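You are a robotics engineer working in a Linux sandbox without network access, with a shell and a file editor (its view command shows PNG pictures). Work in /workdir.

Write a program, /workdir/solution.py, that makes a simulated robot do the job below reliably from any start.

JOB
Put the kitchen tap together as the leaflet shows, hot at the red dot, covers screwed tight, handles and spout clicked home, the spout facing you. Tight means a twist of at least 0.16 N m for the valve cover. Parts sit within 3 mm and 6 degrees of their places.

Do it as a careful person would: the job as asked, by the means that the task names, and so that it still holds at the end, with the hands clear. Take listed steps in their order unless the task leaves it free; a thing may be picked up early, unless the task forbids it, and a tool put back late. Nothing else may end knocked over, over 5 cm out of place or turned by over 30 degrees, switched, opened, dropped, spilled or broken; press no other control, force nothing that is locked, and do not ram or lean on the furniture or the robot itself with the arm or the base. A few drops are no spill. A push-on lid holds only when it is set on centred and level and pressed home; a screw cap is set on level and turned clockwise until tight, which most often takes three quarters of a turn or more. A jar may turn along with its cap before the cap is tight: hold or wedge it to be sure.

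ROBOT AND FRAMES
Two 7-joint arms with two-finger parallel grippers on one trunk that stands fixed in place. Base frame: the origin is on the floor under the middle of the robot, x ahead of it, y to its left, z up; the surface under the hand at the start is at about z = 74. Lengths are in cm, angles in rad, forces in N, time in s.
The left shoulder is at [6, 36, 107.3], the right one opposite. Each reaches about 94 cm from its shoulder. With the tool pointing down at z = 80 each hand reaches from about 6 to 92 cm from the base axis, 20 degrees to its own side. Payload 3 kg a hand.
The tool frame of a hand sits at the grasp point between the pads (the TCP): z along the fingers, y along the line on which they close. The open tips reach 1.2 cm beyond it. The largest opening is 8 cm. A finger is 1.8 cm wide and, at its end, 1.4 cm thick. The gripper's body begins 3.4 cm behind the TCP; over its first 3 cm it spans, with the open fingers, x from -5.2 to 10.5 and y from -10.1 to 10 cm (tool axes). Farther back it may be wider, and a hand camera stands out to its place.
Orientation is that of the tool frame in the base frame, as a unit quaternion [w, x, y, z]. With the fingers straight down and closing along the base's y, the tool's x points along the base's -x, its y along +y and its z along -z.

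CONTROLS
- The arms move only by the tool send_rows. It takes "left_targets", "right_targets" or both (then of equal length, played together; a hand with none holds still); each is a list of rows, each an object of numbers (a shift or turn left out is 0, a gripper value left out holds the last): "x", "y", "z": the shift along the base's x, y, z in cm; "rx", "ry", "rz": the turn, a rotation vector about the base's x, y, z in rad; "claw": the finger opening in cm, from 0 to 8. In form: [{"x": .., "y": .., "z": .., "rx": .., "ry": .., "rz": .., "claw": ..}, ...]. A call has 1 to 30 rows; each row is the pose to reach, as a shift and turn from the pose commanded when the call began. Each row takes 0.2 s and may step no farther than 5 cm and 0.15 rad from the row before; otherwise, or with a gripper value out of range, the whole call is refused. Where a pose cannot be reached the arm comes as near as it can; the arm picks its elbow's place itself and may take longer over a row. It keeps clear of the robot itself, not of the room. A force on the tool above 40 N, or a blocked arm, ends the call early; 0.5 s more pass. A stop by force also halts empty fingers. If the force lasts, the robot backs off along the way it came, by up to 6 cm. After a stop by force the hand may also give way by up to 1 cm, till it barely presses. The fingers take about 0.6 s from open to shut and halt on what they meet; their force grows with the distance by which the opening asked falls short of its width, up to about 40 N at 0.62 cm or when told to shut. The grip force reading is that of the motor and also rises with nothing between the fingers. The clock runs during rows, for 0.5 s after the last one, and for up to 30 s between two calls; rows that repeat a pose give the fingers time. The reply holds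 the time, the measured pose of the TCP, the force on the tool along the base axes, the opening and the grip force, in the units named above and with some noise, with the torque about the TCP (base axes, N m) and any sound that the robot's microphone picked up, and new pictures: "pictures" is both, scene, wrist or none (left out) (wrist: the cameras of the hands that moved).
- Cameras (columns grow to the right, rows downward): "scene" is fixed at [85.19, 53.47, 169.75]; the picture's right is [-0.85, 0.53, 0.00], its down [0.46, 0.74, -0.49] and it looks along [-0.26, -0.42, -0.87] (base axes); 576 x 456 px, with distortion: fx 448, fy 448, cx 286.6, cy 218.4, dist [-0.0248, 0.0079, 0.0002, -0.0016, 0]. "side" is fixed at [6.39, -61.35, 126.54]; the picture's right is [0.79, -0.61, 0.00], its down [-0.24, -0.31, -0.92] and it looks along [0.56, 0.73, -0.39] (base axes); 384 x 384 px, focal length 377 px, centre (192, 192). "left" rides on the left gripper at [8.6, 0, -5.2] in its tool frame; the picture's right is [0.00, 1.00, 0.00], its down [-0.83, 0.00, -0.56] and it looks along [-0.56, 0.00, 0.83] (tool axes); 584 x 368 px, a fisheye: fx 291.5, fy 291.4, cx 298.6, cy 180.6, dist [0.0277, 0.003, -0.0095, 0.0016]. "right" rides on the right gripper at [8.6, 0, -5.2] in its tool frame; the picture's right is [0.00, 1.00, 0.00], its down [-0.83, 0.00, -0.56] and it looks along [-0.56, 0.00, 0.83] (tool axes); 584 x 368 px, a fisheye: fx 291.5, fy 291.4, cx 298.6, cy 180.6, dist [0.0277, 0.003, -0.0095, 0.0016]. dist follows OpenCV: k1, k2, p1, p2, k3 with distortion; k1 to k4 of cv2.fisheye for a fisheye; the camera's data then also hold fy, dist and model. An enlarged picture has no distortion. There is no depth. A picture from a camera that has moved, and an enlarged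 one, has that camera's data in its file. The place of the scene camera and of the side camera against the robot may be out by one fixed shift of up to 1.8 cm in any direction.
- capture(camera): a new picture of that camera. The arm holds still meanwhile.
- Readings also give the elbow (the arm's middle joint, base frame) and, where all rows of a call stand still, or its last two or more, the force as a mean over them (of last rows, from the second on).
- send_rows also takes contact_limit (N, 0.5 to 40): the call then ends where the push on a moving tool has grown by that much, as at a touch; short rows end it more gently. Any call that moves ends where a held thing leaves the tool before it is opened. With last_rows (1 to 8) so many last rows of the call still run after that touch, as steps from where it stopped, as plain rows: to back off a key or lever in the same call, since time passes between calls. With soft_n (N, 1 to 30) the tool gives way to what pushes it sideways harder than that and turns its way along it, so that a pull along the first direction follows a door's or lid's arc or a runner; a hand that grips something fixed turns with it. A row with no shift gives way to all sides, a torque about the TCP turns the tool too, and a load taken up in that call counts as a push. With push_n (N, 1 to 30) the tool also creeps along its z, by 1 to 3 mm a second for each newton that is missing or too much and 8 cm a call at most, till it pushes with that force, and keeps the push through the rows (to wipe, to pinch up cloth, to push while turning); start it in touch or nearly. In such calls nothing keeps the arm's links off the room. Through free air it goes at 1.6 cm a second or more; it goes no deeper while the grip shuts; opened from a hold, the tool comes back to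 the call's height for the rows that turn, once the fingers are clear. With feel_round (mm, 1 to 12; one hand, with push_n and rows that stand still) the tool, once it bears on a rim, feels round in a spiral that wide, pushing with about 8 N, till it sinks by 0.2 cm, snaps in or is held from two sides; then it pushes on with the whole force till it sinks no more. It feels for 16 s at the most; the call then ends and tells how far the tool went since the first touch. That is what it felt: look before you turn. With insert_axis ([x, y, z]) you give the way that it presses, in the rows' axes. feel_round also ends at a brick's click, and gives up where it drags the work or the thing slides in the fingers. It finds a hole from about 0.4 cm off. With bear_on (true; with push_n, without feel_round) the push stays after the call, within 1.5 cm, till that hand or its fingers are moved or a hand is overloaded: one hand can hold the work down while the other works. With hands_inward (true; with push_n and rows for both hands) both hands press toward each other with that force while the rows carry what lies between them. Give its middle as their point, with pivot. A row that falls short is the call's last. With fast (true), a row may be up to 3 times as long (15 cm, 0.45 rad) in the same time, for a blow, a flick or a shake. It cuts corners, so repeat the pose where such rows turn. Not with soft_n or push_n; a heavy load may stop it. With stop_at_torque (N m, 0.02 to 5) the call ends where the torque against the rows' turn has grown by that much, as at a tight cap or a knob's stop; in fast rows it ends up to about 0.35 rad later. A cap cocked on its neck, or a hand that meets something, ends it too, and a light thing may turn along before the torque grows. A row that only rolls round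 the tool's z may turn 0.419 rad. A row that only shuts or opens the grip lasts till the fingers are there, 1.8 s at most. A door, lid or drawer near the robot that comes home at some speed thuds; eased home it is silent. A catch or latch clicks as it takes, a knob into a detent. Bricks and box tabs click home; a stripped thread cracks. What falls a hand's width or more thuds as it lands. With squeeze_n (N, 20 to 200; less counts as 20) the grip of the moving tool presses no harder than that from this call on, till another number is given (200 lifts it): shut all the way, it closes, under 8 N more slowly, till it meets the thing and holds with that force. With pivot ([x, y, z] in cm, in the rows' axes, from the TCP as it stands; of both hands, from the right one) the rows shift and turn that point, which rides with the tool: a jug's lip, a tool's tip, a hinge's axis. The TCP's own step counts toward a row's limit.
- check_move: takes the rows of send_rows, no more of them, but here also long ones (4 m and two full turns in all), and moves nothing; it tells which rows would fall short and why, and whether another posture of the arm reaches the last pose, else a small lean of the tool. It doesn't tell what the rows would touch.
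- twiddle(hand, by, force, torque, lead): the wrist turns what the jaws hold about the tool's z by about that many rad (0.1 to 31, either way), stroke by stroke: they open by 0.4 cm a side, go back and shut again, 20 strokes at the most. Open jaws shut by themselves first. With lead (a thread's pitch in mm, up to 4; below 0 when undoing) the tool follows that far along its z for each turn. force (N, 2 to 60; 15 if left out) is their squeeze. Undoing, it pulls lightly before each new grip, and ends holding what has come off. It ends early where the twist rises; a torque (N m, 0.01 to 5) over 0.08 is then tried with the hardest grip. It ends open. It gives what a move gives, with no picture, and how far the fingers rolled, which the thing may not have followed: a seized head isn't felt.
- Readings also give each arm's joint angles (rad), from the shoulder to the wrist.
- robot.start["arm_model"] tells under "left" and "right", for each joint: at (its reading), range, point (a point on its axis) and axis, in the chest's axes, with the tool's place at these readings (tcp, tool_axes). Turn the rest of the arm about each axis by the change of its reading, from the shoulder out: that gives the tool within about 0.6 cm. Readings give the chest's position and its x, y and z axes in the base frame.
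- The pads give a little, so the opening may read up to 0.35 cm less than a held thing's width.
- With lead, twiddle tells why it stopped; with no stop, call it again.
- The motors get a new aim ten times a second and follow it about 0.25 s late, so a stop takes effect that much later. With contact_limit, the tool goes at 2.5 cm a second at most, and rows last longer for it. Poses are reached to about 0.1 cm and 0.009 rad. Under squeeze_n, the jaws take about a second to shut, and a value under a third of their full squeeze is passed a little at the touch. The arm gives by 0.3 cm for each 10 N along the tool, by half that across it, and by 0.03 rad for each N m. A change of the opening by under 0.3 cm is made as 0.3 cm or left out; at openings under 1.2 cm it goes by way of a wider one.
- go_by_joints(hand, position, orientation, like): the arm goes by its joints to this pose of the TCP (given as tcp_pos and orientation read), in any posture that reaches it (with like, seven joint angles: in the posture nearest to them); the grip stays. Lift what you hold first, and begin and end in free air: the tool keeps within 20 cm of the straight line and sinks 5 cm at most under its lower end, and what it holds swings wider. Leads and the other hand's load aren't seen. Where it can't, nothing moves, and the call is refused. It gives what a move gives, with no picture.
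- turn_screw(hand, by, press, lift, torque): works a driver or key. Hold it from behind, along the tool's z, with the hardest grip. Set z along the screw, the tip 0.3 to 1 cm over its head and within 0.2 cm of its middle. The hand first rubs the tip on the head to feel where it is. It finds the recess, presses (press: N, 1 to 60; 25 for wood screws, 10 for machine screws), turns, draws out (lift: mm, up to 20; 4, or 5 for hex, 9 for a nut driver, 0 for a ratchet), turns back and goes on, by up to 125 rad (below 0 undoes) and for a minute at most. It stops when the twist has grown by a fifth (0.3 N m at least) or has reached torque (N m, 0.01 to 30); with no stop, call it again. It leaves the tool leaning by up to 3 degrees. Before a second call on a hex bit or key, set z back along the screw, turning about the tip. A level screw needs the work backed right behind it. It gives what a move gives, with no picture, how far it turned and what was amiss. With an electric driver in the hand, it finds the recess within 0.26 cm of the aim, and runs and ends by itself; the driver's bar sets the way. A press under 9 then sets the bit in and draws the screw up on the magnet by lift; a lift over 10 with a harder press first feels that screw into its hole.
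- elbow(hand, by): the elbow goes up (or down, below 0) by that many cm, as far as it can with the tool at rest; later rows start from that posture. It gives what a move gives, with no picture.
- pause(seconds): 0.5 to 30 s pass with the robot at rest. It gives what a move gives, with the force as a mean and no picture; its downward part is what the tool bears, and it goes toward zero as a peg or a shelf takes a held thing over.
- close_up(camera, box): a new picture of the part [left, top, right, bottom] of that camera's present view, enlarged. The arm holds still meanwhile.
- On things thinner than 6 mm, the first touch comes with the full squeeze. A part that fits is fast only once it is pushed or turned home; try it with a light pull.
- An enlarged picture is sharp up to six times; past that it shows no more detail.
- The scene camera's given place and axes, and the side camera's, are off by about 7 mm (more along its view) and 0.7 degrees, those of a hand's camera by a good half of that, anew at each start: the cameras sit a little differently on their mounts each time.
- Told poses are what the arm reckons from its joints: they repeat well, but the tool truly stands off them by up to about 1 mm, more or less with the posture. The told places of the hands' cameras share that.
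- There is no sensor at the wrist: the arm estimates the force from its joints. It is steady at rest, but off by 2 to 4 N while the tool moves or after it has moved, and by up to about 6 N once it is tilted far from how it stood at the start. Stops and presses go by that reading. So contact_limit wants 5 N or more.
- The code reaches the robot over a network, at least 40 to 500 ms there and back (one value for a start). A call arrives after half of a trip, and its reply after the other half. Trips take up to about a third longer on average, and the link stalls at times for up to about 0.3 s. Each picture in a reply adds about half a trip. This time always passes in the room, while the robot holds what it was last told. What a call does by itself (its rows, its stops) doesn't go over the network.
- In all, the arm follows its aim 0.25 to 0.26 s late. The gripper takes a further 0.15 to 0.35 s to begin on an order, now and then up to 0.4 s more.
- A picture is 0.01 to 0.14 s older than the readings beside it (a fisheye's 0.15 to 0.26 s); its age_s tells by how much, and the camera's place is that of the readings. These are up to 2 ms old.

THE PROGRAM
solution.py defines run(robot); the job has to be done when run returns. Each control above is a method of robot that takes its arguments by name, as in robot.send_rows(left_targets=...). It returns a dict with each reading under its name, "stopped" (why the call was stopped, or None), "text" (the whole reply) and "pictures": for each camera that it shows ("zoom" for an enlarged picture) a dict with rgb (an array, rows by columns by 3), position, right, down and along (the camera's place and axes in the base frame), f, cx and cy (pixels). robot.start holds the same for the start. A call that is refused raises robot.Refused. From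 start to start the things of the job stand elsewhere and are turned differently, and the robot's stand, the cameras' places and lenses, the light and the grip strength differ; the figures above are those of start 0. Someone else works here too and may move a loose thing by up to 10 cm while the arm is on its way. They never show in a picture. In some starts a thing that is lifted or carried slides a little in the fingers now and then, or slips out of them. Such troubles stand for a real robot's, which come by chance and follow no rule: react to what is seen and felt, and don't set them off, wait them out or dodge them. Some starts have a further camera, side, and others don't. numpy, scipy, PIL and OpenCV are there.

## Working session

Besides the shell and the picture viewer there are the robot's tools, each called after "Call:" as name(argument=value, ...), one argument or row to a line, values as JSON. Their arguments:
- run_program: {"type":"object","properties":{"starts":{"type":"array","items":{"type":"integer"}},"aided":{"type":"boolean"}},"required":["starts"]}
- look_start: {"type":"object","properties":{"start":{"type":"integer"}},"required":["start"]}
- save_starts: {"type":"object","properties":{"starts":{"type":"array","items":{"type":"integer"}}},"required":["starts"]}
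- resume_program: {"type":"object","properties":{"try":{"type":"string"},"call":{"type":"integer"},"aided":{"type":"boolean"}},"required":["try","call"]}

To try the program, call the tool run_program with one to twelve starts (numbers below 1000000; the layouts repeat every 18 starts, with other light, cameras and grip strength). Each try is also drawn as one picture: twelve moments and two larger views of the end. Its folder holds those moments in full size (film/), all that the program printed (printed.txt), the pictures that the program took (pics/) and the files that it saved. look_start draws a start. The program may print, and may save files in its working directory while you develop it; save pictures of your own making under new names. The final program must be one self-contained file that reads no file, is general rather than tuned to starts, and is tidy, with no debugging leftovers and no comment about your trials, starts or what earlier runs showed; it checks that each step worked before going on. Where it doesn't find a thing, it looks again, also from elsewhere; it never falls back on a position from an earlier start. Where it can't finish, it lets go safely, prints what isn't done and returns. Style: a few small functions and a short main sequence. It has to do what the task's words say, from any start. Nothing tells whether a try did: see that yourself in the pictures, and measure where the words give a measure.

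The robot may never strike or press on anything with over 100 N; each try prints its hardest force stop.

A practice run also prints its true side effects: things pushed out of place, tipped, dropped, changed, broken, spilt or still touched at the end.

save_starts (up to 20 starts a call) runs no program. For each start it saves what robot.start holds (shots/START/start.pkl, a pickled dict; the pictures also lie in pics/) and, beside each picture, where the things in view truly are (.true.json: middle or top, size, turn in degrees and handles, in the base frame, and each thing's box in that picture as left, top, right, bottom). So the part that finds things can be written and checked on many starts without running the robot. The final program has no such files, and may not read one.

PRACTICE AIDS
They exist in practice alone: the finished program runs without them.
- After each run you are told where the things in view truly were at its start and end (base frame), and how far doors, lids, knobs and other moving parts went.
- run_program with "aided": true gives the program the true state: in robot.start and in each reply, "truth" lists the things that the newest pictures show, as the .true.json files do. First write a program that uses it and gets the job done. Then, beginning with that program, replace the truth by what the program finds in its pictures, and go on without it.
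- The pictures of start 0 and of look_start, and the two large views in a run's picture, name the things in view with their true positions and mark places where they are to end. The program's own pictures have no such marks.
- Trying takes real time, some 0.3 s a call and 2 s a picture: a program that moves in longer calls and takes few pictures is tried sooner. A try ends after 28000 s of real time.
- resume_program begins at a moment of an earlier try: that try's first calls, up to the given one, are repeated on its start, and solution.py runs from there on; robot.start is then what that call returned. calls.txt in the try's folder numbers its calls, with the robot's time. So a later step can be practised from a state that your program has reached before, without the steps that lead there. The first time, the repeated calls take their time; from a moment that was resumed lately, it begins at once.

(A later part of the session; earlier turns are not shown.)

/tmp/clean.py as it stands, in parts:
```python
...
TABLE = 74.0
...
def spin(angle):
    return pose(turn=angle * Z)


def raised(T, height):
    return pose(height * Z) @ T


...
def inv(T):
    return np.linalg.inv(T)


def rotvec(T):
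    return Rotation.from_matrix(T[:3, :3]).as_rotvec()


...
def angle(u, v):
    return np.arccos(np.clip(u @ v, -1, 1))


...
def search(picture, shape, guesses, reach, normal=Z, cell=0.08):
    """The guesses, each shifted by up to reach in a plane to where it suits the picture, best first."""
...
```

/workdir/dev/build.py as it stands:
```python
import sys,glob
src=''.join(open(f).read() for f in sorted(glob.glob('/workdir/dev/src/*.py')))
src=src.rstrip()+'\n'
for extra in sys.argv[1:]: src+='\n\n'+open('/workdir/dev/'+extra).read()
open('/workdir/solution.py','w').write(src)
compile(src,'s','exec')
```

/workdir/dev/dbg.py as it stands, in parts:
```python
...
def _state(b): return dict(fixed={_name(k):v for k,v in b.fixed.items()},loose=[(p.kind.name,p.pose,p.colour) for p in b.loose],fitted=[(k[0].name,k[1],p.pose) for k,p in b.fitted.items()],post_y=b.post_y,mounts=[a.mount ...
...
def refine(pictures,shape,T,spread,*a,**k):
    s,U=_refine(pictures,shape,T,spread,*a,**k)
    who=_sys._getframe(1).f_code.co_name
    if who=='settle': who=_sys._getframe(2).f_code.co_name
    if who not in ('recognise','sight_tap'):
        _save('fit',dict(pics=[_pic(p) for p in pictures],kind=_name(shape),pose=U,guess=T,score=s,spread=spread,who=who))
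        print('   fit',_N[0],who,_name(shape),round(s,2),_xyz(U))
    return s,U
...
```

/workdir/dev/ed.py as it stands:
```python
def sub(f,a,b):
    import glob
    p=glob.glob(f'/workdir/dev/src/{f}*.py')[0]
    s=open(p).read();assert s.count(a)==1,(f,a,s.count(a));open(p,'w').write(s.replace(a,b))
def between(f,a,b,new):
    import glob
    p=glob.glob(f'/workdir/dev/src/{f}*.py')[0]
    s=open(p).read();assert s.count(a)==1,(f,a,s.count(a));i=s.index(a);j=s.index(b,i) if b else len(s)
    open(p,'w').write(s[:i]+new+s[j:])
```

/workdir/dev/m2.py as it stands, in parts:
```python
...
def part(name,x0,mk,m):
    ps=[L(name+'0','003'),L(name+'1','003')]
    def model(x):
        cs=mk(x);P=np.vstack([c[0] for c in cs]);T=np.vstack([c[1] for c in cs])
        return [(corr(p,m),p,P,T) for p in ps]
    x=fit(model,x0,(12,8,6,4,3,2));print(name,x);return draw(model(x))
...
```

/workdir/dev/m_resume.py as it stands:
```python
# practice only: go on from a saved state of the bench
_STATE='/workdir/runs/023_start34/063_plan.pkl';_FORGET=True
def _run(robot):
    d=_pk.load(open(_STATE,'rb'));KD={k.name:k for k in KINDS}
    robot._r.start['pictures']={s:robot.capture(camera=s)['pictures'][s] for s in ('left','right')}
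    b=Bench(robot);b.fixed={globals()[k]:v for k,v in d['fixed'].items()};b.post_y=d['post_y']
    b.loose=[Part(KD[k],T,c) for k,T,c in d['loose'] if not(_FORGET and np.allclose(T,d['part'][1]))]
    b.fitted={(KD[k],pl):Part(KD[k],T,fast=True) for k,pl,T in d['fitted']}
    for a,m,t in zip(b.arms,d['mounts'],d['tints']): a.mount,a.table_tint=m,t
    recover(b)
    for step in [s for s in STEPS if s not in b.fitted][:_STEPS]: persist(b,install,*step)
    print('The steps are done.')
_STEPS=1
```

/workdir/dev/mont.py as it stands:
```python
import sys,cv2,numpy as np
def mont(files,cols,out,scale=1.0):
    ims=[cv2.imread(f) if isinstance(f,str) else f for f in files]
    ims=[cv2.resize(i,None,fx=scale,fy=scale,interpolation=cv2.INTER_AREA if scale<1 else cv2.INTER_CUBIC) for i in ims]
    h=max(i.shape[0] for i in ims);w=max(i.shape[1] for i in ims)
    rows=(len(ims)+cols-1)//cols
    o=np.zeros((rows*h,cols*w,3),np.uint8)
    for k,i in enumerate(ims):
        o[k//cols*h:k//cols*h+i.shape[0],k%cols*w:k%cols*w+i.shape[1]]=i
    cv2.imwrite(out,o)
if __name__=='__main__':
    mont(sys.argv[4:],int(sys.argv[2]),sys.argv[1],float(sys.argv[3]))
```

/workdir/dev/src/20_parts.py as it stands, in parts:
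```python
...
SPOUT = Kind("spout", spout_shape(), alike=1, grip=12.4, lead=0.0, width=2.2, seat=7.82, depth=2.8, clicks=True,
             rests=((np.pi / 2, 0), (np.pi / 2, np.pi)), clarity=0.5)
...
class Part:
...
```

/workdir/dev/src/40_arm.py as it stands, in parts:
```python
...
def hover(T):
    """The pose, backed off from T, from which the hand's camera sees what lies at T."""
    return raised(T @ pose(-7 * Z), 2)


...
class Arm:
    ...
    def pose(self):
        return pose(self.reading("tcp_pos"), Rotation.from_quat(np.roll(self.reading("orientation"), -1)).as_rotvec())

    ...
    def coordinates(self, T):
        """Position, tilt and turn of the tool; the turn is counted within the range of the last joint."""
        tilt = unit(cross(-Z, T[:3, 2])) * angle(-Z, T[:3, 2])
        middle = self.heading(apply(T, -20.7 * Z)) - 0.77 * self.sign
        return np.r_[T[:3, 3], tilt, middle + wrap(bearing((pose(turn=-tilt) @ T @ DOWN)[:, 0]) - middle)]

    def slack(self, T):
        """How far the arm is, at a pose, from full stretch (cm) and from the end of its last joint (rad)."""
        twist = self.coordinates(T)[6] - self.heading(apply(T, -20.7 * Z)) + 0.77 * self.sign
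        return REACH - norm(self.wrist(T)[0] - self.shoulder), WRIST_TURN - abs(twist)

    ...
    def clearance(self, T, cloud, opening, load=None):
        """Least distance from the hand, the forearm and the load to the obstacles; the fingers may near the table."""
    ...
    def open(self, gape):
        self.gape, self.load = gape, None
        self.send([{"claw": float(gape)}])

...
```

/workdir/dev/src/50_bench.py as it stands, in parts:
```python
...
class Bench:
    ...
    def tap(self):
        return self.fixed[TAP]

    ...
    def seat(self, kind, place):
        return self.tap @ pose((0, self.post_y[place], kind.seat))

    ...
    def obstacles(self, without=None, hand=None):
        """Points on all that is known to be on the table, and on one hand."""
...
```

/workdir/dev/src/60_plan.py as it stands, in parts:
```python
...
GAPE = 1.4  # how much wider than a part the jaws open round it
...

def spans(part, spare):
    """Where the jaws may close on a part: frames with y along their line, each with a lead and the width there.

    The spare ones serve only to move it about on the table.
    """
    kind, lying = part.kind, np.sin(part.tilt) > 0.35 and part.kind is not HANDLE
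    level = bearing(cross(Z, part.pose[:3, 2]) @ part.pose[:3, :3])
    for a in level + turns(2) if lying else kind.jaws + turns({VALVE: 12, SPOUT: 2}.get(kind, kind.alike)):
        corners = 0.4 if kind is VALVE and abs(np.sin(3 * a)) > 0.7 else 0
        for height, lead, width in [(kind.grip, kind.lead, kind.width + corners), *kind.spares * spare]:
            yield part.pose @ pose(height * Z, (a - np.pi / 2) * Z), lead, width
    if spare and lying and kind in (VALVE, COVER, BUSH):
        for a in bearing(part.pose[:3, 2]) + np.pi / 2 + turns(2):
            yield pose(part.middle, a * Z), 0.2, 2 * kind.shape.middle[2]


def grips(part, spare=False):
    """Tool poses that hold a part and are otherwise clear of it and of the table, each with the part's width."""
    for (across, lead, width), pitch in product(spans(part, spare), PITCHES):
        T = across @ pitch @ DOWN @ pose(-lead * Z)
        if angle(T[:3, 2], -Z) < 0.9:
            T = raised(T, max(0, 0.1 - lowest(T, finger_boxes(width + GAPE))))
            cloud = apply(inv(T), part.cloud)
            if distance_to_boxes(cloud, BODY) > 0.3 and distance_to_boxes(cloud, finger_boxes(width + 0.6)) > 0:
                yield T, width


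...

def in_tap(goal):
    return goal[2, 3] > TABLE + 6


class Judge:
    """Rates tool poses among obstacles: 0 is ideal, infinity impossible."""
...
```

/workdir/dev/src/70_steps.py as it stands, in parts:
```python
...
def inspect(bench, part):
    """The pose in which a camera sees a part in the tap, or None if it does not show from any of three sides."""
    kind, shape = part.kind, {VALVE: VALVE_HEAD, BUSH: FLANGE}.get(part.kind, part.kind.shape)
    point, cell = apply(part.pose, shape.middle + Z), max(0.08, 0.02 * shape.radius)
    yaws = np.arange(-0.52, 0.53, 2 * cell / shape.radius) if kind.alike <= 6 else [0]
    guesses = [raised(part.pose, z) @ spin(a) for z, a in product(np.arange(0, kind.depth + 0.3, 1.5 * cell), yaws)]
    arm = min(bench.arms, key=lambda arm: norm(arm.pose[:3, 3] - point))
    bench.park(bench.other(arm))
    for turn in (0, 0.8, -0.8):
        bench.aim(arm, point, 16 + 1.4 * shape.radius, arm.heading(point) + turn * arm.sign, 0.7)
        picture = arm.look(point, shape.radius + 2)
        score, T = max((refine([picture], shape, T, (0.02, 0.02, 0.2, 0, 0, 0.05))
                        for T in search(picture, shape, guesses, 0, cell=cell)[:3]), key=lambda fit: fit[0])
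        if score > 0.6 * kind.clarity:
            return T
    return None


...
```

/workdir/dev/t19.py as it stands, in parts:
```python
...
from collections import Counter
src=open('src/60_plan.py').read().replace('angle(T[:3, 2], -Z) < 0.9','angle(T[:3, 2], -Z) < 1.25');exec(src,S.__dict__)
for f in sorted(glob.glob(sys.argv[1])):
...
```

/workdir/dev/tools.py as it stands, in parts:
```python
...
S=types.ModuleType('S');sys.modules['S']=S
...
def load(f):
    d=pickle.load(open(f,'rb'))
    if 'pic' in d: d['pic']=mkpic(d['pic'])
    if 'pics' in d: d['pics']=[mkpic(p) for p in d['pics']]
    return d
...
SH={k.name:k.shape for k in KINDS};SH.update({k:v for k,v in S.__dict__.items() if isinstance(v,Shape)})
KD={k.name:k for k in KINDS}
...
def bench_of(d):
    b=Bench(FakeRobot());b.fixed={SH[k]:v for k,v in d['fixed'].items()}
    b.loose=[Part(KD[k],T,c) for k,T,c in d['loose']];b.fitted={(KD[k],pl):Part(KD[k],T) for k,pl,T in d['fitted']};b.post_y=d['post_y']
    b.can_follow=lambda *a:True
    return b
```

Call:
run_program(
  starts=[41,42,43,44,45,46,47,48,49,50,51,52],
)

```text
start 41: the program ran to its end; ended at 862 s after 327 calls; force stops 0; side effects: none; picture: runs/026_start41/film.png
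truly, at the start (base frame, cm): hot tap valve middle [64.0, 13.6, 77.0], turned -170.0 degrees; cold tap valve middle [64.3, 2.6, 77.0], turned 85.0 degrees; spout bush middle [57.7, -10.9, 75.4], turned -105.0 degrees; valve cover middle [91.4, 26.7, 75.3], turned -160.0 degrees; hot tap handle middle [59.5, -19.7, 75.6], turned -93.0 degrees; valve cover middle [68.4, 35.2, 75.3], turned 111.0 degrees; cold tap handle middle [63.1, -29.9, 75.6], turned 43.0 degrees; tap spout middle [79.9, -31.5, 75.2], turned -129.0 degrees
truly, at the end (base frame, cm): hot tap valve middle [74.5, 6.5, 85.5], turned 141.0 degrees; cold tap valve middle [74.5, -8.5, 85.5], turned -148.0 degrees; spout bush middle [74.6, -1.0, 83.3], turned -123.0 degrees; valve cover middle [74.5, -8.5, 85.1], turned 146.0 degrees; hot tap handle middle [74.5, 6.5, 88.6], turned -90.0 degrees; valve cover middle [74.5, 6.5, 85.1], turned 98.0 degrees; cold tap handle middle [74.5, -8.5, 88.6], turned 0.0 degrees; tap spout middle [68.5, -1.0, 91.9], turned -90.0 degrees
Trying again: the valve slipped out of the fingers.
Trying again: the handle is not where it was.
The tap is together.

start 42: the program ran to its end; ended at 707 s after 290 calls; force stops 0; side effects: none; picture: runs/026_start42/film.png
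truly, at the start (base frame, cm): hot tap valve middle [80.2, 18.2, 77.0], turned 54.0 degrees; cold tap valve middle [49.8, 30.3, 77.0], turned 89.0 degrees; spout bush middle [64.5, 27.3, 75.4], turned 70.0 degrees; valve cover middle [78.4, 32.1, 75.3], turned -23.0 degrees; hot tap handle middle [59.8, -15.8, 75.6], turned 75.0 degrees; valve cover middle [63.1, 39.5, 75.3], turned -31.0 degrees; cold tap handle middle [71.1, -23.2, 75.6], turned -177.0 degrees; tap spout middle [83.5, -23.6, 75.2], turned -129.0 degrees
truly, at the end (base frame, cm): hot tap valve middle [74.5, 11.6, 85.5], turned 90.0 degrees; cold tap valve middle [74.5, -3.5, 85.5], turned 89.0 degrees; spout bush middle [74.6, 4.0, 83.3], turned 86.0 degrees; valve cover middle [74.5, 11.5, 85.1], turned -23.0 degrees; hot tap handle middle [74.5, 11.6, 88.6], turned 90.0 degrees; valve cover middle [74.5, -3.5, 85.1], turned -9.0 degrees; cold tap handle middle [74.5, -3.5, 88.6], turned -180.0 degrees; tap spout middle [68.5, 4.0, 91.9], turned -90.0 degrees
Trying again: the cover is not where it was.
The tap is together.

start 43: the program ran to its end; ended at 787 s after 280 calls; force stops 0; side effects: none; picture: runs/026_start43/film.png
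truly, at the start (base frame, cm): hot tap valve middle [59.7, 15.3, 77.0], turned -42.0 degrees; cold tap valve middle [80.7, 10.1, 77.0], turned 34.0 degrees; spout bush middle [71.4, 49.4, 75.4], turned -3.0 degrees; valve cover middle [92.6, 31.3, 75.3], turned 84.0 degrees; hot tap handle middle [46.9, 0.2, 75.6], turned 57.0 degrees; valve cover middle [81.9, 38.2, 75.3], turned -119.0 degrees; cold tap handle middle [55.5, -19.7, 75.6], turned -18.0 degrees; tap spout middle [76.5, -23.1, 75.2], turned -130.0 degrees; tap leaflet middle [98.1, 5.2, 87.3], turned -94.0 degrees
truly, at the end (base frame, cm): hot tap valve middle [69.5, 16.5, 85.5], turned -150.0 degrees; cold tap valve middle [69.5, 1.6, 85.5], turned 150.0 degrees; spout bush middle [69.6, 9.0, 83.3], turned -10.0 degrees; valve cover middle [69.5, 1.5, 85.1], turned 177.0 degrees; hot tap handle middle [69.5, 16.5, 88.6], turned 90.0 degrees; valve cover middle [69.5, 16.5, 85.1], turned -140.0 degrees; cold tap handle middle [69.5, 1.6, 88.6], turned -1.0 degrees; tap spout middle [63.5, 8.9, 91.9], turned -89.0 degrees
The tap is together.

start 44: the program ran to its end; ended at 787 s after 275 calls; force stops 0; side effects: none; picture: runs/026_start44/film.png
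truly, at the start (base frame, cm): hot tap valve middle [46.2, 27.8, 77.0], turned -15.0 degrees; cold tap valve middle [54.3, -3.3, 77.0], turned 62.0 degrees; spout bush middle [42.9, -7.9, 75.4], turned -141.0 degrees; valve cover middle [78.8, 18.7, 75.3], turned -74.0 degrees; hot tap handle middle [52.8, -19.6, 75.6], turned 133.0 degrees; valve cover middle [68.0, 42.3, 75.3], turned -90.0 degrees; cold tap handle middle [56.2, -31.3, 75.6], turned 94.0 degrees; tap spout middle [73.5, -27.5, 75.2], turned -133.0 degrees; tap leaflet middle [94.5, -6.9, 87.3], turned -92.0 degrees
truly, at the end (base frame, cm): hot tap valve middle [64.5, 6.5, 85.5], turned -30.0 degrees; cold tap valve middle [64.5, -8.5, 85.5], turned -31.0 degrees; spout bush middle [64.6, -0.9, 83.3], turned -176.0 degrees; valve cover middle [64.5, -8.5, 85.1], turned -117.0 degrees; hot tap handle middle [64.5, 6.5, 88.6], turned 179.0 degrees; valve cover middle [64.5, 6.5, 85.1], turned -132.0 degrees; cold tap handle middle [64.5, -8.5, 88.6], turned 90.0 degrees; tap spout middle [58.5, -0.9, 91.9], turned -91.0 degrees
The tap is together.

start 45: the program ran to its end; ended at 792 s after 317 calls; force stops 0; side effects: none; picture: runs/026_start45/film.png
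truly, at the start (base frame, cm): hot tap valve middle [63.5, -9.5, 77.0], turned 67.0 degrees; cold tap valve middle [64.1, 8.8, 77.0], turned -17.0 degrees; spout bush middle [68.4, 21.6, 75.4], turned -141.0 degrees; valve cover middle [83.8, 22.8, 75.3], turned -159.0 degrees; hot tap handle middle [47.0, -8.3, 75.6], turned -137.0 degrees; valve cover middle [78.6, 31.9, 75.3], turned -179.0 degrees; cold tap handle middle [55.3, -27.3, 75.6], turned -136.0 degrees; tap spout middle [82.4, -38.2, 75.2], turned -154.0 degrees
truly, at the end (base frame, cm): hot tap valve middle [74.4, 1.5, 85.5], turned 31.0 degrees; cold tap valve middle [74.6, -13.5, 85.5], turned -30.0 degrees; spout bush middle [74.5, -6.0, 83.2], turned -135.0 degrees; valve cover middle [74.5, -13.5, 85.1], turned 132.0 degrees; hot tap handle middle [74.4, 1.5, 88.6], turned 1.0 degrees; valve cover middle [74.5, 1.5, 85.1], turned 155.0 degrees; cold tap handle middle [74.6, -13.5, 88.6], turned -179.0 degrees; tap spout middle [68.5, -6.0, 91.9], turned -90.0 degrees
Trying again: the cover slipped out of the fingers.
Trying again: the handle slipped out of the fingers.
The tap is together.

start 46: the program ran to its end; ended at 878 s after 363 calls; force stops 0; side effects: none; picture: runs/026_start46/film.png
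truly, at the start (base frame, cm): hot tap valve middle [63.8, 47.8, 77.0], turned 149.0 degrees; cold tap valve middle [47.3, 23.3, 77.0], turned -106.0 degrees; spout bush middle [83.9, 32.4, 75.4], turned 14.0 degrees; valve cover middle [67.5, 39.7, 75.3], turned 172.0 degrees; hot tap handle middle [49.0, -22.8, 75.6], turned -156.0 degrees; valve cover middle [47.7, 36.4, 75.3], turned -94.0 degrees; cold tap handle middle [57.8, -21.8, 75.6], turned 88.0 degrees; tap spout middle [70.7, -16.8, 75.2], turned -121.0 degrees
truly, at the end (base frame, cm): hot tap valve middle [64.5, 16.5, 85.5], turned 90.0 degrees; cold tap valve middle [64.5, 1.5, 85.5], turned -90.0 degrees; spout bush middle [64.5, 9.1, 83.3], turned 0.0 degrees; valve cover middle [64.5, 16.5, 85.1], turned 168.0 degrees; hot tap handle middle [64.5, 16.5, 88.6], turned -90.0 degrees; valve cover middle [64.5, 1.5, 85.1], turned -121.0 degrees; cold tap handle middle [64.5, 1.5, 88.6], turned 90.0 degrees; tap spout middle [58.5, 9.0, 91.9], turned -90.0 degrees
Trying again: the valve slipped out of the fingers.
Trying again: the cover is not where it was.
Trying again: the handle slipped out of the fingers.
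The tap is together.

start 47: the program ran to its end; ended at 784 s after 320 calls; force stops 0; side effects: none; picture: runs/026_start47/film.png
truly, at the start (base frame, cm): hot tap valve middle [63.8, 29.1, 77.0], turned 56.0 degrees; cold tap valve middle [53.5, 7.3, 77.0], turned -71.0 degrees; spout bush middle [86.3, 24.4, 75.4], turned -80.0 degrees; valve cover middle [82.7, 45.9, 75.3], turned -98.0 degrees; hot tap handle middle [58.1, -3.6, 75.6], turned -24.0 degrees; valve cover middle [74.9, 39.2, 75.3], turned -154.0 degrees; cold tap handle middle [66.1, -14.3, 75.6], turned 36.0 degrees; tap spout middle [82.2, -16.2, 75.2], turned -124.0 degrees
truly, at the end (base frame, cm): hot tap valve middle [74.5, 16.5, 85.5], turned 90.0 degrees; cold tap valve middle [74.5, 1.5, 85.5], turned -31.0 degrees; spout bush middle [74.6, 9.0, 83.3], turned -56.0 degrees; valve cover middle [74.5, 16.5, 85.1], turned -146.0 degrees; hot tap handle middle [74.5, 16.5, 88.6], turned 1.0 degrees; valve cover middle [74.5, 1.5, 85.1], turned 173.0 degrees; cold tap handle middle [74.5, 1.5, 88.6], turned 0.0 degrees; tap spout middle [68.5, 9.0, 91.9], turned -90.0 degrees
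The tap is together.

start 48: the program ran to its end; ended at 777 s after 286 calls; force stops 0; side effects: none; picture: runs/026_start48/film.png
truly, at the start (base frame, cm): hot tap valve middle [61.6, 27.5, 77.0], turned 63.0 degrees; cold tap valve middle [68.7, 28.6, 77.0], turned 86.0 degrees; spout bush middle [58.1, -8.2, 75.4], turned 156.0 degrees; valve cover middle [86.4, 34.2, 75.3], turned 38.0 degrees; hot tap handle middle [58.8, -16.3, 75.6], turned -65.0 degrees; valve cover middle [74.6, 37.7, 75.3], turned -62.0 degrees; cold tap handle middle [46.6, -23.1, 75.6], turned 23.0 degrees; tap spout middle [74.2, -32.4, 75.2], turned -122.0 degrees
truly, at the end (base frame, cm): hot tap valve middle [69.5, 6.5, 85.5], turned -28.0 degrees; cold tap valve middle [69.5, -8.4, 85.5], turned 89.0 degrees; spout bush middle [69.6, -0.9, 83.3], turned 164.0 degrees; valve cover middle [69.5, -8.5, 85.1], turned -10.0 degrees; hot tap handle middle [69.5, 6.5, 88.6], turned 0.0 degrees; valve cover middle [69.5, 6.5, 85.1], turned -97.0 degrees; cold tap handle middle [69.5, -8.4, 88.6], turned 1.0 degrees; tap spout middle [63.5, -1.0, 91.9], turned -90.0 degrees
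The tap is together.

start 49: the program ran to its end; ended at 760 s after 298 calls; force stops 0; side effects: none; picture: runs/026_start49/film.png
truly, at the start (base frame, cm): hot tap valve middle [47.2, 22.3, 77.0], turned -173.0 degrees; cold tap valve middle [78.5, 26.3, 77.0], turned 89.0 degrees; spout bush middle [55.1, 9.6, 75.4], turned -127.0 degrees; valve cover middle [73.3, 48.8, 75.3], turned -20.0 degrees; hot tap handle middle [50.3, 2.0, 75.6], turned -2.0 degrees; valve cover middle [60.0, 45.5, 75.3], turned -100.0 degrees; cold tap handle middle [54.7, -11.1, 75.6], turned -99.0 degrees; tap spout middle [70.8, -16.1, 75.2], turned -119.0 degrees
truly, at the end (base frame, cm): hot tap valve middle [64.5, 21.5, 85.5], turned -150.0 degrees; cold tap valve middle [64.5, 6.5, 85.5], turned -31.0 degrees; spout bush middle [64.5, 14.0, 83.3], turned -164.0 degrees; valve cover middle [64.5, 21.5, 85.1], turned -49.0 degrees; hot tap handle middle [64.5, 21.5, 88.6], turned -1.0 degrees; valve cover middle [64.5, 6.5, 85.1], turned -144.0 degrees; cold tap handle middle [64.5, 6.5, 88.6], turned -91.0 degrees; tap spout middle [58.5, 14.0, 91.9], turned -90.0 degrees
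The tap is together.

start 50: the program ran to its end; ended at 807 s after 281 calls; force stops 0; side effects: none; picture: runs/026_start50/film.png
truly, at the start (base frame, cm): hot tap valve middle [71.1, -2.7, 77.0], turned 150.0 degrees; cold tap valve middle [76.6, 8.2, 77.0], turned 118.0 degrees; spout bush middle [50.1, -3.2, 75.4], turned 33.0 degrees; valve cover middle [78.3, 20.9, 75.3], turned 137.0 degrees; hot tap handle middle [48.6, -18.4, 75.6], turned 114.0 degrees; valve cover middle [68.4, 25.7, 75.3], turned 69.0 degrees; cold tap handle middle [42.8, -30.5, 75.6], turned 19.0 degrees; tap spout middle [72.5, -35.3, 75.2], turned -150.0 degrees
truly, at the end (base frame, cm): hot tap valve middle [64.5, 1.5, 85.5], turned 29.0 degrees; cold tap valve middle [64.5, -13.5, 85.5], turned 90.0 degrees; spout bush middle [64.6, -6.0, 83.3], turned 0.0 degrees; valve cover middle [64.5, -13.5, 85.1], turned 62.0 degrees; hot tap handle middle [64.5, 1.5, 88.6], turned 90.0 degrees; valve cover middle [64.5, 1.5, 85.1], turned 57.0 degrees; cold tap handle middle [64.5, -13.5, 88.6], turned 0.0 degrees; tap spout middle [58.5, -6.1, 91.9], turned -89.0 degrees
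The tap is together.

start 51: the program ran to its end; ended at 736 s after 281 calls; force stops 0; side effects: none; picture: runs/026_start51/film.png
truly, at the start (base frame, cm): hot tap valve middle [57.0, 17.1, 77.0], turned -63.0 degrees; cold tap valve middle [77.2, 17.6, 77.0], turned -52.0 degrees; spout bush middle [78.5, 37.4, 75.4], turned 133.0 degrees; valve cover middle [64.7, 49.1, 75.3], turned 175.0 degrees; hot tap handle middle [39.5, 0.8, 75.6], turned 61.0 degrees; valve cover middle [54.3, 34.7, 75.3], turned -174.0 degrees; cold tap handle middle [50.9, -22.0, 75.6], turned -84.0 degrees; tap spout middle [74.3, -22.8, 75.2], turned -119.0 degrees
truly, at the end (base frame, cm): hot tap valve middle [64.5, 16.5, 85.5], turned -150.0 degrees; cold tap valve middle [64.5, 1.5, 85.5], turned -90.0 degrees; spout bush middle [64.6, 9.0, 83.3], turned 126.0 degrees; valve cover middle [64.5, 16.5, 85.1], turned 151.0 degrees; hot tap handle middle [64.5, 16.5, 88.6], turned 91.0 degrees; valve cover middle [64.5, 1.5, 85.1], turned 163.0 degrees; cold tap handle middle [64.5, 1.5, 88.6], turned -90.0 degrees; tap spout middle [58.5, 9.0, 91.9], turned -90.0 degrees
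Trying again: no hand gets at the spout.
The tap is together.

start 52: the program ran to its end; ended at 809 s after 306 calls; force stops 1, the hardest at 44 N; side effects: none; picture: runs/026_start52/film.png
truly, at the start (base frame, cm): hot tap valve middle [83.6, 0.0, 77.0], turned -109.0 degrees; cold tap valve middle [51.5, 8.4, 77.0], turned -123.0 degrees; spout bush middle [52.1, -10.3, 75.4], turned -150.0 degrees; valve cover middle [84.2, 27.2, 75.3], turned 35.0 degrees; hot tap handle middle [52.9, -19.5, 75.6], turned -35.0 degrees; valve cover middle [57.7, 9.3, 75.3], turned 162.0 degrees; cold tap handle middle [69.0, -39.4, 75.6], turned -152.0 degrees; tap spout middle [83.4, -30.2, 75.2], turned -118.0 degrees
truly, at the end (base frame, cm): hot tap valve middle [69.5, 6.6, 85.5], turned -30.0 degrees; cold tap valve middle [69.5, -8.4, 85.5], turned -91.0 degrees; spout bush middle [69.5, -0.9, 83.3], turned -180.0 degrees; valve cover middle [69.5, 6.5, 85.1], turned -18.0 degrees; hot tap handle middle [69.5, 6.6, 88.6], turned 0.0 degrees; valve cover middle [69.5, -8.5, 85.1], turned 117.0 degrees; cold tap handle middle [69.5, -8.4, 88.6], turned 180.0 degrees; tap spout middle [63.5, -1.0, 91.9], turned -90.0 degrees
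Trying again: the cover slipped out of the fingers.
The tap is together.
```

```bash
cd /workdir/dev; tail -32 ../runs/026_start51/log.txt | cut -c1-190; echo; grep -n -B8 -A6 "STOP.*\(force\|N\b\)" ../runs/026_start52/log.txt | cut -c1-190 | head -60
```

```text
   fit 83 <genexpr> FLANGE 1.24 [64.43  9.13 81.8   0.   -0.18]
   fit 84 <genexpr> FLANGE 1.24 [64.43  9.13 81.8   0.   -0.18]
  seen bush True (-0.0, 0)
PLAN #252 spout  [ 67.  -13.   75.2  90. ] ('right', 2.2, array([ 68.7, -25.3,  75.6,   0.7,   0.1,  -1.4]), array([64.4,  8.7, 94.2,  0.9, -0. ,  1.6]), 0) cpu 0.2
   fit 86 check_place spout 0.36 [  67.15  -13.73   75.25   90.   -169.76]
   fit 87 check_place spout 0.49 [  66.85  -13.54   75.25   90.   -171.85]
   fit 88 sight_spout spout 0.6 [64.32  9.21 87.7   1.11  0.26]
   fit 89 sight_spout spout 0.6 [64.32  9.21 87.7   1.12  0.26]
   fit 90 sight_spout spout 0.6 [64.32  9.22 87.7   1.09  0.24]
   fit 91 sight_spout spout 0.6 [64.32  9.21 87.7   1.11  0.23]
   fit 92 sight_spout spout 0.6 [64.32  9.21 87.7   1.1   0.24]
   fit 93 sight_spout spout 0.6 [64.32  9.22 87.7   1.09  0.22]
   fit 94 sight_spout spout 0.6 [64.32  9.21 87.7   1.12  0.24]
   fit 95 sight_spout spout 0.59 [64.31  9.22 87.7   1.07  0.4 ]
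   fit 96 sight_spout SPIGOT 0.62 [64.24  9.34 87.84  1.11  0.23]
  LOAD True 2.18 [-0.38  0.18  0.13] [-0.    0.03 -0.01] true-fit None
   fit 97 socket_shift FLANGE 1.04 [64.43  9.1  81.8   0.   -0.12]
  shift [-0.01 -0.02  0.  ]
  push 8 left 0.29 off [-0.06  0.06] F [1.5, -3.3, 0.8] True
  # 273 send_ro 715.5 heard: snap
  push 30 left 0.13 off [-0.13  0.11] F [-1.8, -4.8, 2.3] True
   fit 98 <genexpr> spout 0.34 [64.51  9.16 82.33  0.   -1.77]
   fit 99 <genexpr> spout 0.36 [64.45  9.11 82.56  0.   13.5 ]
   fit 100 <genexpr> spout 0.36 [64.45  9.11 82.48  0.   -0.01]
  seen spout True (0.66, 0)
Trying again: no hand gets at the spout.
   fit 101 <genexpr> spout 0.36 [64.49  9.13 82.13  0.   -1.94]
   fit 102 <genexpr> spout 0.56 [64.44  9.09 81.8   0.   -0.08]
   fit 103 <genexpr> spout 0.35 [64.49  9.13 82.58  0.   -1.84]
  seen spout True (-0.02, 0)
The tap is together.
cpu 70

136-  push 8 left 2.06 off [-0.03  0.02] F [0.8, -0.3, -0.2] True
137-  # 265 send_ro 711.6 the right tool went since the first touch: [-0.14, -0.01, -1.24]
138-   fit 82 <genexpr> FLANGE 1.22 [ 69.48  -0.85  82.27   0.   -30.97]
139-   fit 83 <genexpr> FLANGE 1.22 [ 69.48  -0.85  82.27   0.   -30.96]
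140-   fit 84 <genexpr> FLANGE 1.22 [ 69.48  -0.85  82.27   0.   -30.96]
141-  seen bush False (0.47, -1)
142-  touch press_home right [69.6 -0.9 85.9  0.  -0.   0.   0.9]
143-  push 7 left 0.48 off [ 0.04 -0.  ] F [1.8, -0.6, 0.2] True
144:  # 275 send_ro 734.5 STOP the force on the tool passed its limit at 44 N (the readings
145-  push 30 left 0.06 off [0.01 0.02] F [2.2, -0.7, 2.1] True
146-   fit 85 <genexpr> FLANGE 1.22 [ 69.53  -0.85  81.86   0.   -30.8 ]
147-   fit 86 <genexpr> FLANGE 1.22 [ 69.53  -0.85  81.86   0.   -30.81]
148-   fit 87 <genexpr> FLANGE 1.22 [ 69.53  -0.85  81.86   0.   -30.7 ]
149-  seen bush True (0.06, 0)
150-PLAN #279 spout  [ 75.9 -20.5  75.2  90. ] ('right', 2.2, array([ 77.4, -32.8,  75.6,   0.7,   0.1,  -1.5]), array([69.6, -1.3, 94.2,  0.9, -0. ,  1.6]), 0) cpu 0.2
```

```bash
cd /workdir/dev; cat > t20.py <<'E'
from tools import *
import time
names=sys.argv[2:]
for r in sorted(glob.glob('/workdir/runs/'+sys.argv[1])):
  last=None
  for f in sorted(glob.glob(r+'/*_fit.pkl')):
    d=pickle.load(open(f,'rb'))
    if d['who']!='<genexpr>' or d['kind'] not in names: continue
    key=d['pics'][0]['rgb'][::7,::7].tobytes()
    if key==last: continue
    last=key;d=load(f);picture=d['pics'][0];shape=SH[d['kind']];kind=KD[d['kind']]
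    st=pickle.load(open(sorted(glob.glob(r+'/*_state.pkl'))[0],'rb'));tap=st['fixed']['TAP']
    P=tap@pose((0,0,kind.seat))
    cell=max(0.08,0.02*shape.radius);out=[]
    for cell,n,reach,reaches in ((cell,3,0,(0.16,0.08,0.04,0.03)),(cell,3,0,(2*cell,cell,.16,.08,.04,.03)),(.13,5,0,(0.16,0.08,0.04,0.03)),(.13,5,0,(.3,0.16,0.08,0.04,0.03))):
        t=time.time()
        yaws=np.arange(-0.52,0.53,2*cell/shape.radius)
        guesses=[raised(P,z)@spin(a) for z,a in product(np.arange(0,kind.depth+.3,1.5*cell),yaws)]
        s,T=max((refine([picture],shape,T,(.02,.02,.2,0,0,.05),reaches=reaches) for T in search(picture,shape,guesses,reach,cell=cell)[:n]),key=lambda x:x[0])
        out.append(f"{s:.2f} {T[2,3]-P[2,3]:5.2f} {np.degrees(rotvec(T@inv(P))[2]):4.1f} ({time.time()-t:.0f}s)")
    print(f[14:29],' | '.join(out),flush=True)
E
timeout 570 python3 t20.py '02[36]_start*' spout
```

```text
023_start27/098 0.54 -0.13 -0.1 (1s) | 0.54 -0.13 -0.1 (1s) | 0.55 -0.09 -0.0 (4s) | 0.56 -0.09 -0.0 (4s)
023_start28/138 0.61 -0.03 -0.7 (1s) | 0.61 -0.16 -1.1 (1s) | 0.62 -0.11 -0.9 (4s) | 0.61 -0.11 -0.9 (4s)
023_start29/107 0.51 -0.09  0.3 (2s) | 0.50 -0.10  0.3 (1s) | 0.50 -0.04  0.5 (3s) | 0.50 -0.11  0.2 (5s)
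023_start30/099 0.56 -0.03  0.0 (1s) | 0.56 -0.02 -0.0 (1s) | 0.55 -0.04 -0.0 (4s) | 0.56 -0.04 -0.0 (4s)
023_start32/099 0.51 -0.04  0.6 (1s) | 0.53  0.06  0.8 (1s) | 0.53  0.00  0.7 (4s) | 0.53  0.01  0.7 (4s)
023_start33/098 0.65 -0.06 -0.3 (2s) | 0.68 -0.20 -0.7 (2s) | 0.67 -0.15 -0.6 (4s) | 0.66 -0.13 -0.5 (5s)
023_start36/122 0.59 -0.17  0.5 (1s) | 0.59 -0.17  0.5 (2s) | 0.60 -0.09  0.6 (4s) | 0.59 -0.10  0.7 (3s)
023_start37/104 0.49 -0.01  0.9 (1s) | 0.49 -0.01  0.9 (1s) | 0.49 -0.01  0.9 (4s) | 0.49 -0.01  0.9 (4s)
023_start38/103 0.58 -0.02  0.5 (1s) | 0.58 -0.01  0.5 (1s) | 0.59  0.02  0.6 (4s) | 0.59  0.02  0.6 (4s)
023_start39/103 0.57 -0.13  0.3 (1s) | 0.58 -0.12  0.3 (1s) | 0.61 -0.07  0.5 (4s) | 0.62 -0.02  0.6 (4s)
023_start40/106 0.54 -0.05 -0.1 (1s) | 0.54 -0.04 -0.1 (1s) | 0.54 -0.06 -0.1 (4s) | 0.54 -0.06 -0.1 (4s)
026_start41/108 0.63 -0.06  0.4 (1s) | 0.63 -0.06  0.4 (1s) | 0.67 -0.03  0.5 (4s) | 0.67 -0.03  0.5 (3s)
026_start42/101 0.65 -0.07  0.4 (1s) | 0.65 -0.06  0.5 (1s) | 0.65 -0.02  0.5 (3s) | 0.65 -0.02  0.5 (3s)
026_start43/099 0.52 -0.11  0.6 (1s) | 0.52 -0.11  0.7 (1s) | 0.52  0.01  0.9 (3s) | 0.52 -0.05  0.8 (3s)
026_start44/097 0.56  0.08 -0.7 (1s) | 0.56  0.07 -0.8 (2s) | 0.56  0.06 -0.8 (4s) | 0.56  0.06 -0.8 (4s)
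026_start45/105 0.52 -0.04 -0.3 (1s) | 0.52 -0.06 -0.3 (1s) | 0.52 -0.08 -0.3 (3s) | 0.53 -0.08 -0.3 (4s)
026_start46/117 0.55 -0.04 -0.5 (1s) | 0.57 -0.17 -0.8 (1s) | 0.56 -0.12 -0.7 (4s) | 0.56 -0.06 -0.6 (4s)
026_start47/105 0.53 -0.07 -0.3 (1s) | 0.53 -0.07 -0.3 (1s) | 0.53 -0.08 -0.3 (4s) | 0.53 -0.08 -0.3 (4s)
026_start48/101 0.58 -0.08  0.3 (2s) | 0.58 -0.08  0.3 (1s) | 0.59 -0.03  0.3 (4s) | 0.60 -0.03  0.3 (4s)
026_start49/100 0.55  0.00  0.2 (1s) | 0.56  0.00  0.2 (1s) | 0.57 -0.08 -0.0 (4s) | 0.56 -0.00  0.2 (4s)
026_start50/098 0.48  0.00  0.9 (1s) | 0.49 -0.01  0.9 (1s) | 0.50  0.10  1.1 (4s) | 0.50  0.09  1.1 (4s)
026_start51/098 0.36  0.66  0.1 (1s) | 0.44  0.20  0.0 (1s) | 0.59 -0.01  0.2 (4s) | 0.58 -0.01  0.2 (4s)
026_start51/101 0.56 -0.02  0.0 (1s) | 0.56 -0.02  0.0 (1s) | 0.57  0.04  0.2 (4s) | 0.57  0.04  0.2 (4s)
026_start52/101 0.49 -0.07  0.2 (1s) | 0.56  0.03  0.4 (1s) | 0.56  0.05  0.4 (4s) | 0.56  0.03  0.4 (4s)
```

```bash
cd /workdir/dev; cat > t21.py <<'E'
from tools import *
src=open('src/60_plan.py').read().replace('angle(T[:3, 2], -Z) < 0.9','angle(T[:3, 2], -Z) < 1.45');exec(src,S.__dict__)
for r in sys.argv[1:]:
    d=pickle.load(open(sorted(glob.glob(f'/workdir/runs/{r}/*_plan.pkl'))[-1],'rb'));b=bench_of(d);b.loose=[]
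    p=Part(SPOUT,b.seat(SPOUT,'middle'));cloud=b.obstacles();J=Judge(cloud);print(r,b.tap[:2,3].round())
    for T,w in S.grips(p):
      for arm in b.arms:
        st,tw=arm.slack(T)
        if st>0 and tw>.1:
            room=[arm.clearance(P,cloud,w+GAPE) for P in (T,raised(T,3),T@pose(-3.5*Z),hover(T))]
            if min(room)>-1: print('   ',arm.side,round(st,1),round(tw,2),np.round(room,1),arm.coordinates(T)[[3,4,6]].round(2),round(J(arm,T,w+GAPE),1))
E
python3 t21.py 026_start51 026_start41 | head -70
```

```text
026_start51 [64.  9.]
    left 6.1 2.7 [2.3 5.3 4.4 8.8] [ 0.96 -0.   -1.57] 3.6
    left 5.3 2.71 [1.7 4.7 3.6 8.3] [ 1.05 -0.   -1.57] 4.3
    left 4.5 2.72 [1.1 4.1 2.8 7.8] [ 1.13 -0.   -1.57] inf
    left 3.8 2.73 [0.7 3.6 2.  6. ] [ 1.22 -0.   -1.57] inf
    right 14.8 0.1 [0.7 3.6 2.  6. ] [ 1.22 -0.   -1.57] inf
    left 3.1 2.73 [0.3 3.2 1.2 5. ] [ 1.31 -0.   -1.57] inf
    right 14.8 0.11 [0.3 3.2 1.2 5. ] [ 1.31 -0.   -1.57] inf
    left 2.5 2.74 [0.  2.8 0.4 3.9] [ 1.4  -0.   -1.57] inf
    right 14.8 0.12 [0.  2.8 0.4 3.9] [ 1.4  -0.   -1.57] inf
    left 20.1 2.17 [0.  0.  0.  2.4] [-1.4   0.   -1.57] inf
    left 20.3 2.17 [0.  0.  0.  3.2] [-1.31  0.   -1.57] inf
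    left 20.4 2.18 [0. 0. 0. 4.] [-1.22  0.   -1.57] inf
    left 20.4 2.2 [0.  0.  0.5 7.8] [-1.13  0.   -1.57] inf
    left 20.5 2.21 [0.  0.3 1.3 8.3] [-1.05  0.   -1.57] inf
    left 20.4 2.23 [0.  1.  2.2 8.8] [-0.96  0.   -1.57] inf
    left 20.4 0.35 [2.3 5.3 4.4 8.8] [-0.96  0.    1.57] 4.1
    left 20.5 0.37 [1.7 4.7 3.6 8.3] [-1.05  0.    1.57] 4.8
    left 20.4 0.38 [1.1 4.1 2.8 7.8] [-1.13  0.    1.57] 5.6
    left 20.4 0.39 [0.7 3.6 2.  6. ] [-1.22  0.    1.57] 7.0
    left 20.3 0.4 [0.3 3.2 1.2 5. ] [-1.31  0.    1.57] 9.3
    left 20.1 0.41 [0.  2.8 0.4 3.9] [-1.4   0.    1.57] inf
    right 14.8 2.46 [0.  0.  0.  2.4] [ 1.4  -0.    1.57] inf
    right 14.8 2.47 [0.  0.  0.  3.2] [ 1.31 -0.    1.57] inf
    right 14.8 2.48 [0. 0. 0. 4.] [ 1.22 -0.    1.57] inf
    right 14.7 2.49 [0.  0.  0.5 7.8] [ 1.13 -0.    1.57] inf
    right 14.6 2.5 [0.  0.3 1.3 8.3] [ 1.05 -0.    1.57] inf
    right 14.4 2.51 [0.  1.  2.2 8.8] [ 0.96 -0.    1.57] inf
026_start41 [74. -1.]
    right 9.0 0.26 [2.3 5.3 4.4 8.8] [ 0.96  0.   -1.57] 4.2
    right 9.1 0.28 [1.7 4.7 3.6 8.3] [ 1.05  0.   -1.57] 4.9
    right 9.2 0.29 [1.1 4.1 2.8 7.8] [ 1.13  0.   -1.57] 5.7
    right 9.2 0.3 [0.7 3.6 2.  6. ] [ 1.22  0.   -1.57] 7.1
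    right 9.2 0.31 [0.3 3.2 1.2 5. ] [ 1.31  0.   -1.57] 9.4
    right 9.0 0.31 [0.  2.8 0.4 3.9] [ 1.4   0.   -1.57] inf
    left 8.6 2.3 [0.  0.  0.  2.4] [-1.4  -0.   -1.57] inf
    left 8.7 2.3 [0.  0.  0.  3.2] [-1.31 -0.   -1.57] inf
    left 8.7 2.31 [0. 0. 0. 4.] [-1.22 -0.   -1.57] inf
    left 8.7 2.32 [0.  0.  0.5 7.8] [-1.13 -0.   -1.57] inf
    left 8.6 2.33 [0.  0.3 1.3 8.3] [-1.05 -0.   -1.57] inf
    left 8.5 2.35 [0.  1.  2.2 8.8] [-0.96 -0.   -1.57] inf
    left 8.5 0.23 [2.3 5.3 4.4 8.8] [-0.96 -0.    1.57] 4.2
    left 8.6 0.25 [1.7 4.7 3.6 8.3] [-1.05 -0.    1.57] 4.9
    left 8.7 0.26 [1.1 4.1 2.8 7.8] [-1.13 -0.    1.57] 5.7
    left 8.7 0.27 [0.7 3.6 2.  6. ] [-1.22 -0.    1.57] 7.1
    left 8.7 0.27 [0.3 3.2 1.2 5. ] [-1.31 -0.    1.57] 9.4
    left 8.6 0.28 [0.  2.8 0.4 3.9] [-1.4  -0.    1.57] inf
    right 9.0 2.27 [0.  0.  0.  2.4] [1.4  0.   1.57] inf
    right 9.2 2.27 [0.  0.  0.  3.2] [1.31 0.   1.57] inf
    right 9.2 2.28 [0. 0. 0. 4.] [1.22 0.   1.57] inf
    right 9.2 2.29 [0.  0.  0.5 7.8] [1.13 0.   1.57] inf
    right 9.1 2.3 [0.  0.3 1.3 8.3] [1.05 0.   1.57] inf
    right 9.0 2.31 [0.  1.  2.2 8.8] [0.96 0.   1.57] inf
```

```bash
cd /workdir/dev; python3 - <<'E'
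from ed import *
sub('60','''        if angle(T[:3, 2], -Z) < 0.9:
''','''        if angle(T[:3, 2], -Z) < (1.1 if in_tap(part.pose) else 0.9):
''')
sub('60','''def in_tap(goal):
    return goal[2, 3] > TABLE + 6


''','')
sub('60','''def spans(part, spare):''','''def in_tap(T):
    return T[2, 3] > TABLE + 6


def spans(part, spare):''')
sub('70','max(0.08, 0.02 * shape.radius)\n    yaws','max(0.08, 0.012 * shape.radius)\n    yaws')
sub('70','0, cell=cell)[:3]), key=lambda fit','0, cell=cell)[:5]), key=lambda fit')
E
cat > m_skew.py <<'E'
# practice only: put clicking parts in askew, to try the correction
_insert=insert
def insert(bench,arm,goal,place):
    kind=arm.load.kind
    _insert(bench,arm,goal@spin(_SKEW*kind.clicks),place);bench.fitted[kind,place].pose=goal
_SKEW=0.2
E
grep -n "^PLAN" ../runs/026_start51/log.txt | cut -c1-60; ls ../runs/026_start51/*_plan.pkl
```

```text
18:PLAN #74 valve hot [56.9 17.2 74.   0. ] ('left', 2.2, ar
31:PLAN #94 valve cold [77.1 17.7 74.   0. ] ('left', 2.2, a
44:PLAN #114 cover  [64.8 49.2 74.   0. ] ('left', 3.8, arra
64:PLAN #145 cover  [54.3 34.8 74.   0. ] ('left', 3.8, arra
83:PLAN #176 handle hot [39.4  0.9 74.   0. ] ('left', 2.7, 
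98:PLAN #198 handle cold [ 50.8 -21.7  74.    0. ] ('right',
113:PLAN #220 bush  [78.5 37.6 74.   0. ] ('left', 3.3, arra
135:PLAN #252 spout  [ 67.  -13.   75.2  90. ] ('right', 2.2
../runs/026_start51/012_plan.pkl
../runs/026_start51/021_plan.pkl
../runs/026_start51/030_plan.pkl
../runs/026_start51/042_plan.pkl
../runs/026_start51/054_plan.pkl
../runs/026_start51/063_plan.pkl
../runs/026_start51/072_plan.pkl
../runs/026_start51/085_plan.pkl
```

```bash
cd /workdir/dev; sed -i "s#^_STATE=.*#_STATE='/workdir/runs/026_start51/063_plan.pkl';_FORGET=False#; s/^_STEPS=.*/_STEPS=3/" m_resume.py; python3 build.py dbg.py m_resume.py m_skew.py
```

```text
(no output)
```

Call:
resume_program(
  try="026_start51",
  call=198,
)

```text
start 51: the program crashed; ended at 877 s after 140 calls; force stops 3, the hardest at 47 N; side effects: none; picture: runs/027_start51/film.png
truly, at the start (base frame, cm): hot tap valve middle [57.0, 17.1, 77.0], turned -63.0 degrees; cold tap valve middle [77.2, 17.6, 77.0], turned -52.0 degrees; spout bush middle [78.5, 37.4, 75.4], turned 133.0 degrees; valve cover middle [64.7, 49.1, 75.3], turned 175.0 degrees; hot tap handle middle [39.5, 0.8, 75.6], turned 61.0 degrees; valve cover middle [54.3, 34.7, 75.3], turned -174.0 degrees; cold tap handle middle [50.9, -22.0, 75.6], turned -84.0 degrees; tap spout middle [74.3, -22.8, 75.2], turned -119.0 degrees
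truly, at the end (base frame, cm): hot tap valve middle [64.5, 16.5, 85.5], turned -150.0 degrees; cold tap valve middle [64.5, 1.5, 85.5], turned -102.0 degrees; spout bush middle [64.6, 9.0, 83.3], turned 122.0 degrees; valve cover middle [64.5, 16.5, 85.1], turned 151.0 degrees; hot tap handle middle [64.5, 16.5, 88.6], turned 91.0 degrees; valve cover middle [64.5, 1.5, 85.1], turned 163.0 degrees; cold tap handle middle [64.5, 1.5, 88.6], turned -90.0 degrees; tap spout middle [58.6, 7.8, 91.9], turned -78.0 degrees; tap leaflet middle [95.2, 10.3, 87.3], turned -90.0 degrees
Traceback (most recent call last):
  File "solution.py", line 1591, in run
    _log();_run(_Spy(robot));print('cpu',round(_time.process_time()))
           ~~~~^^^^^^^^^^^^^
  File "solution.py", line 1609, in _run
    for step in [s for s in STEPS if s not in b.fitted][:_STEPS]: persist(b,install,*step)
                                                                  ~~~~~~~^^^^^^^^^^^^^^^^^
  File "solution.py", line 1486, in persist
    return step(bench, *arguments)
  File "solution.py", line 1477, in install
    make_fast(bench, kind, place)
    ~~~~~~~~~^^^^^^^^^^^^^^^^^^^^
  File "solution.py", line 1453, in make_fast
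    raise Missing(f"the {kind.name} does not go home")
<run_path>.Missing: the spout does not go home
```

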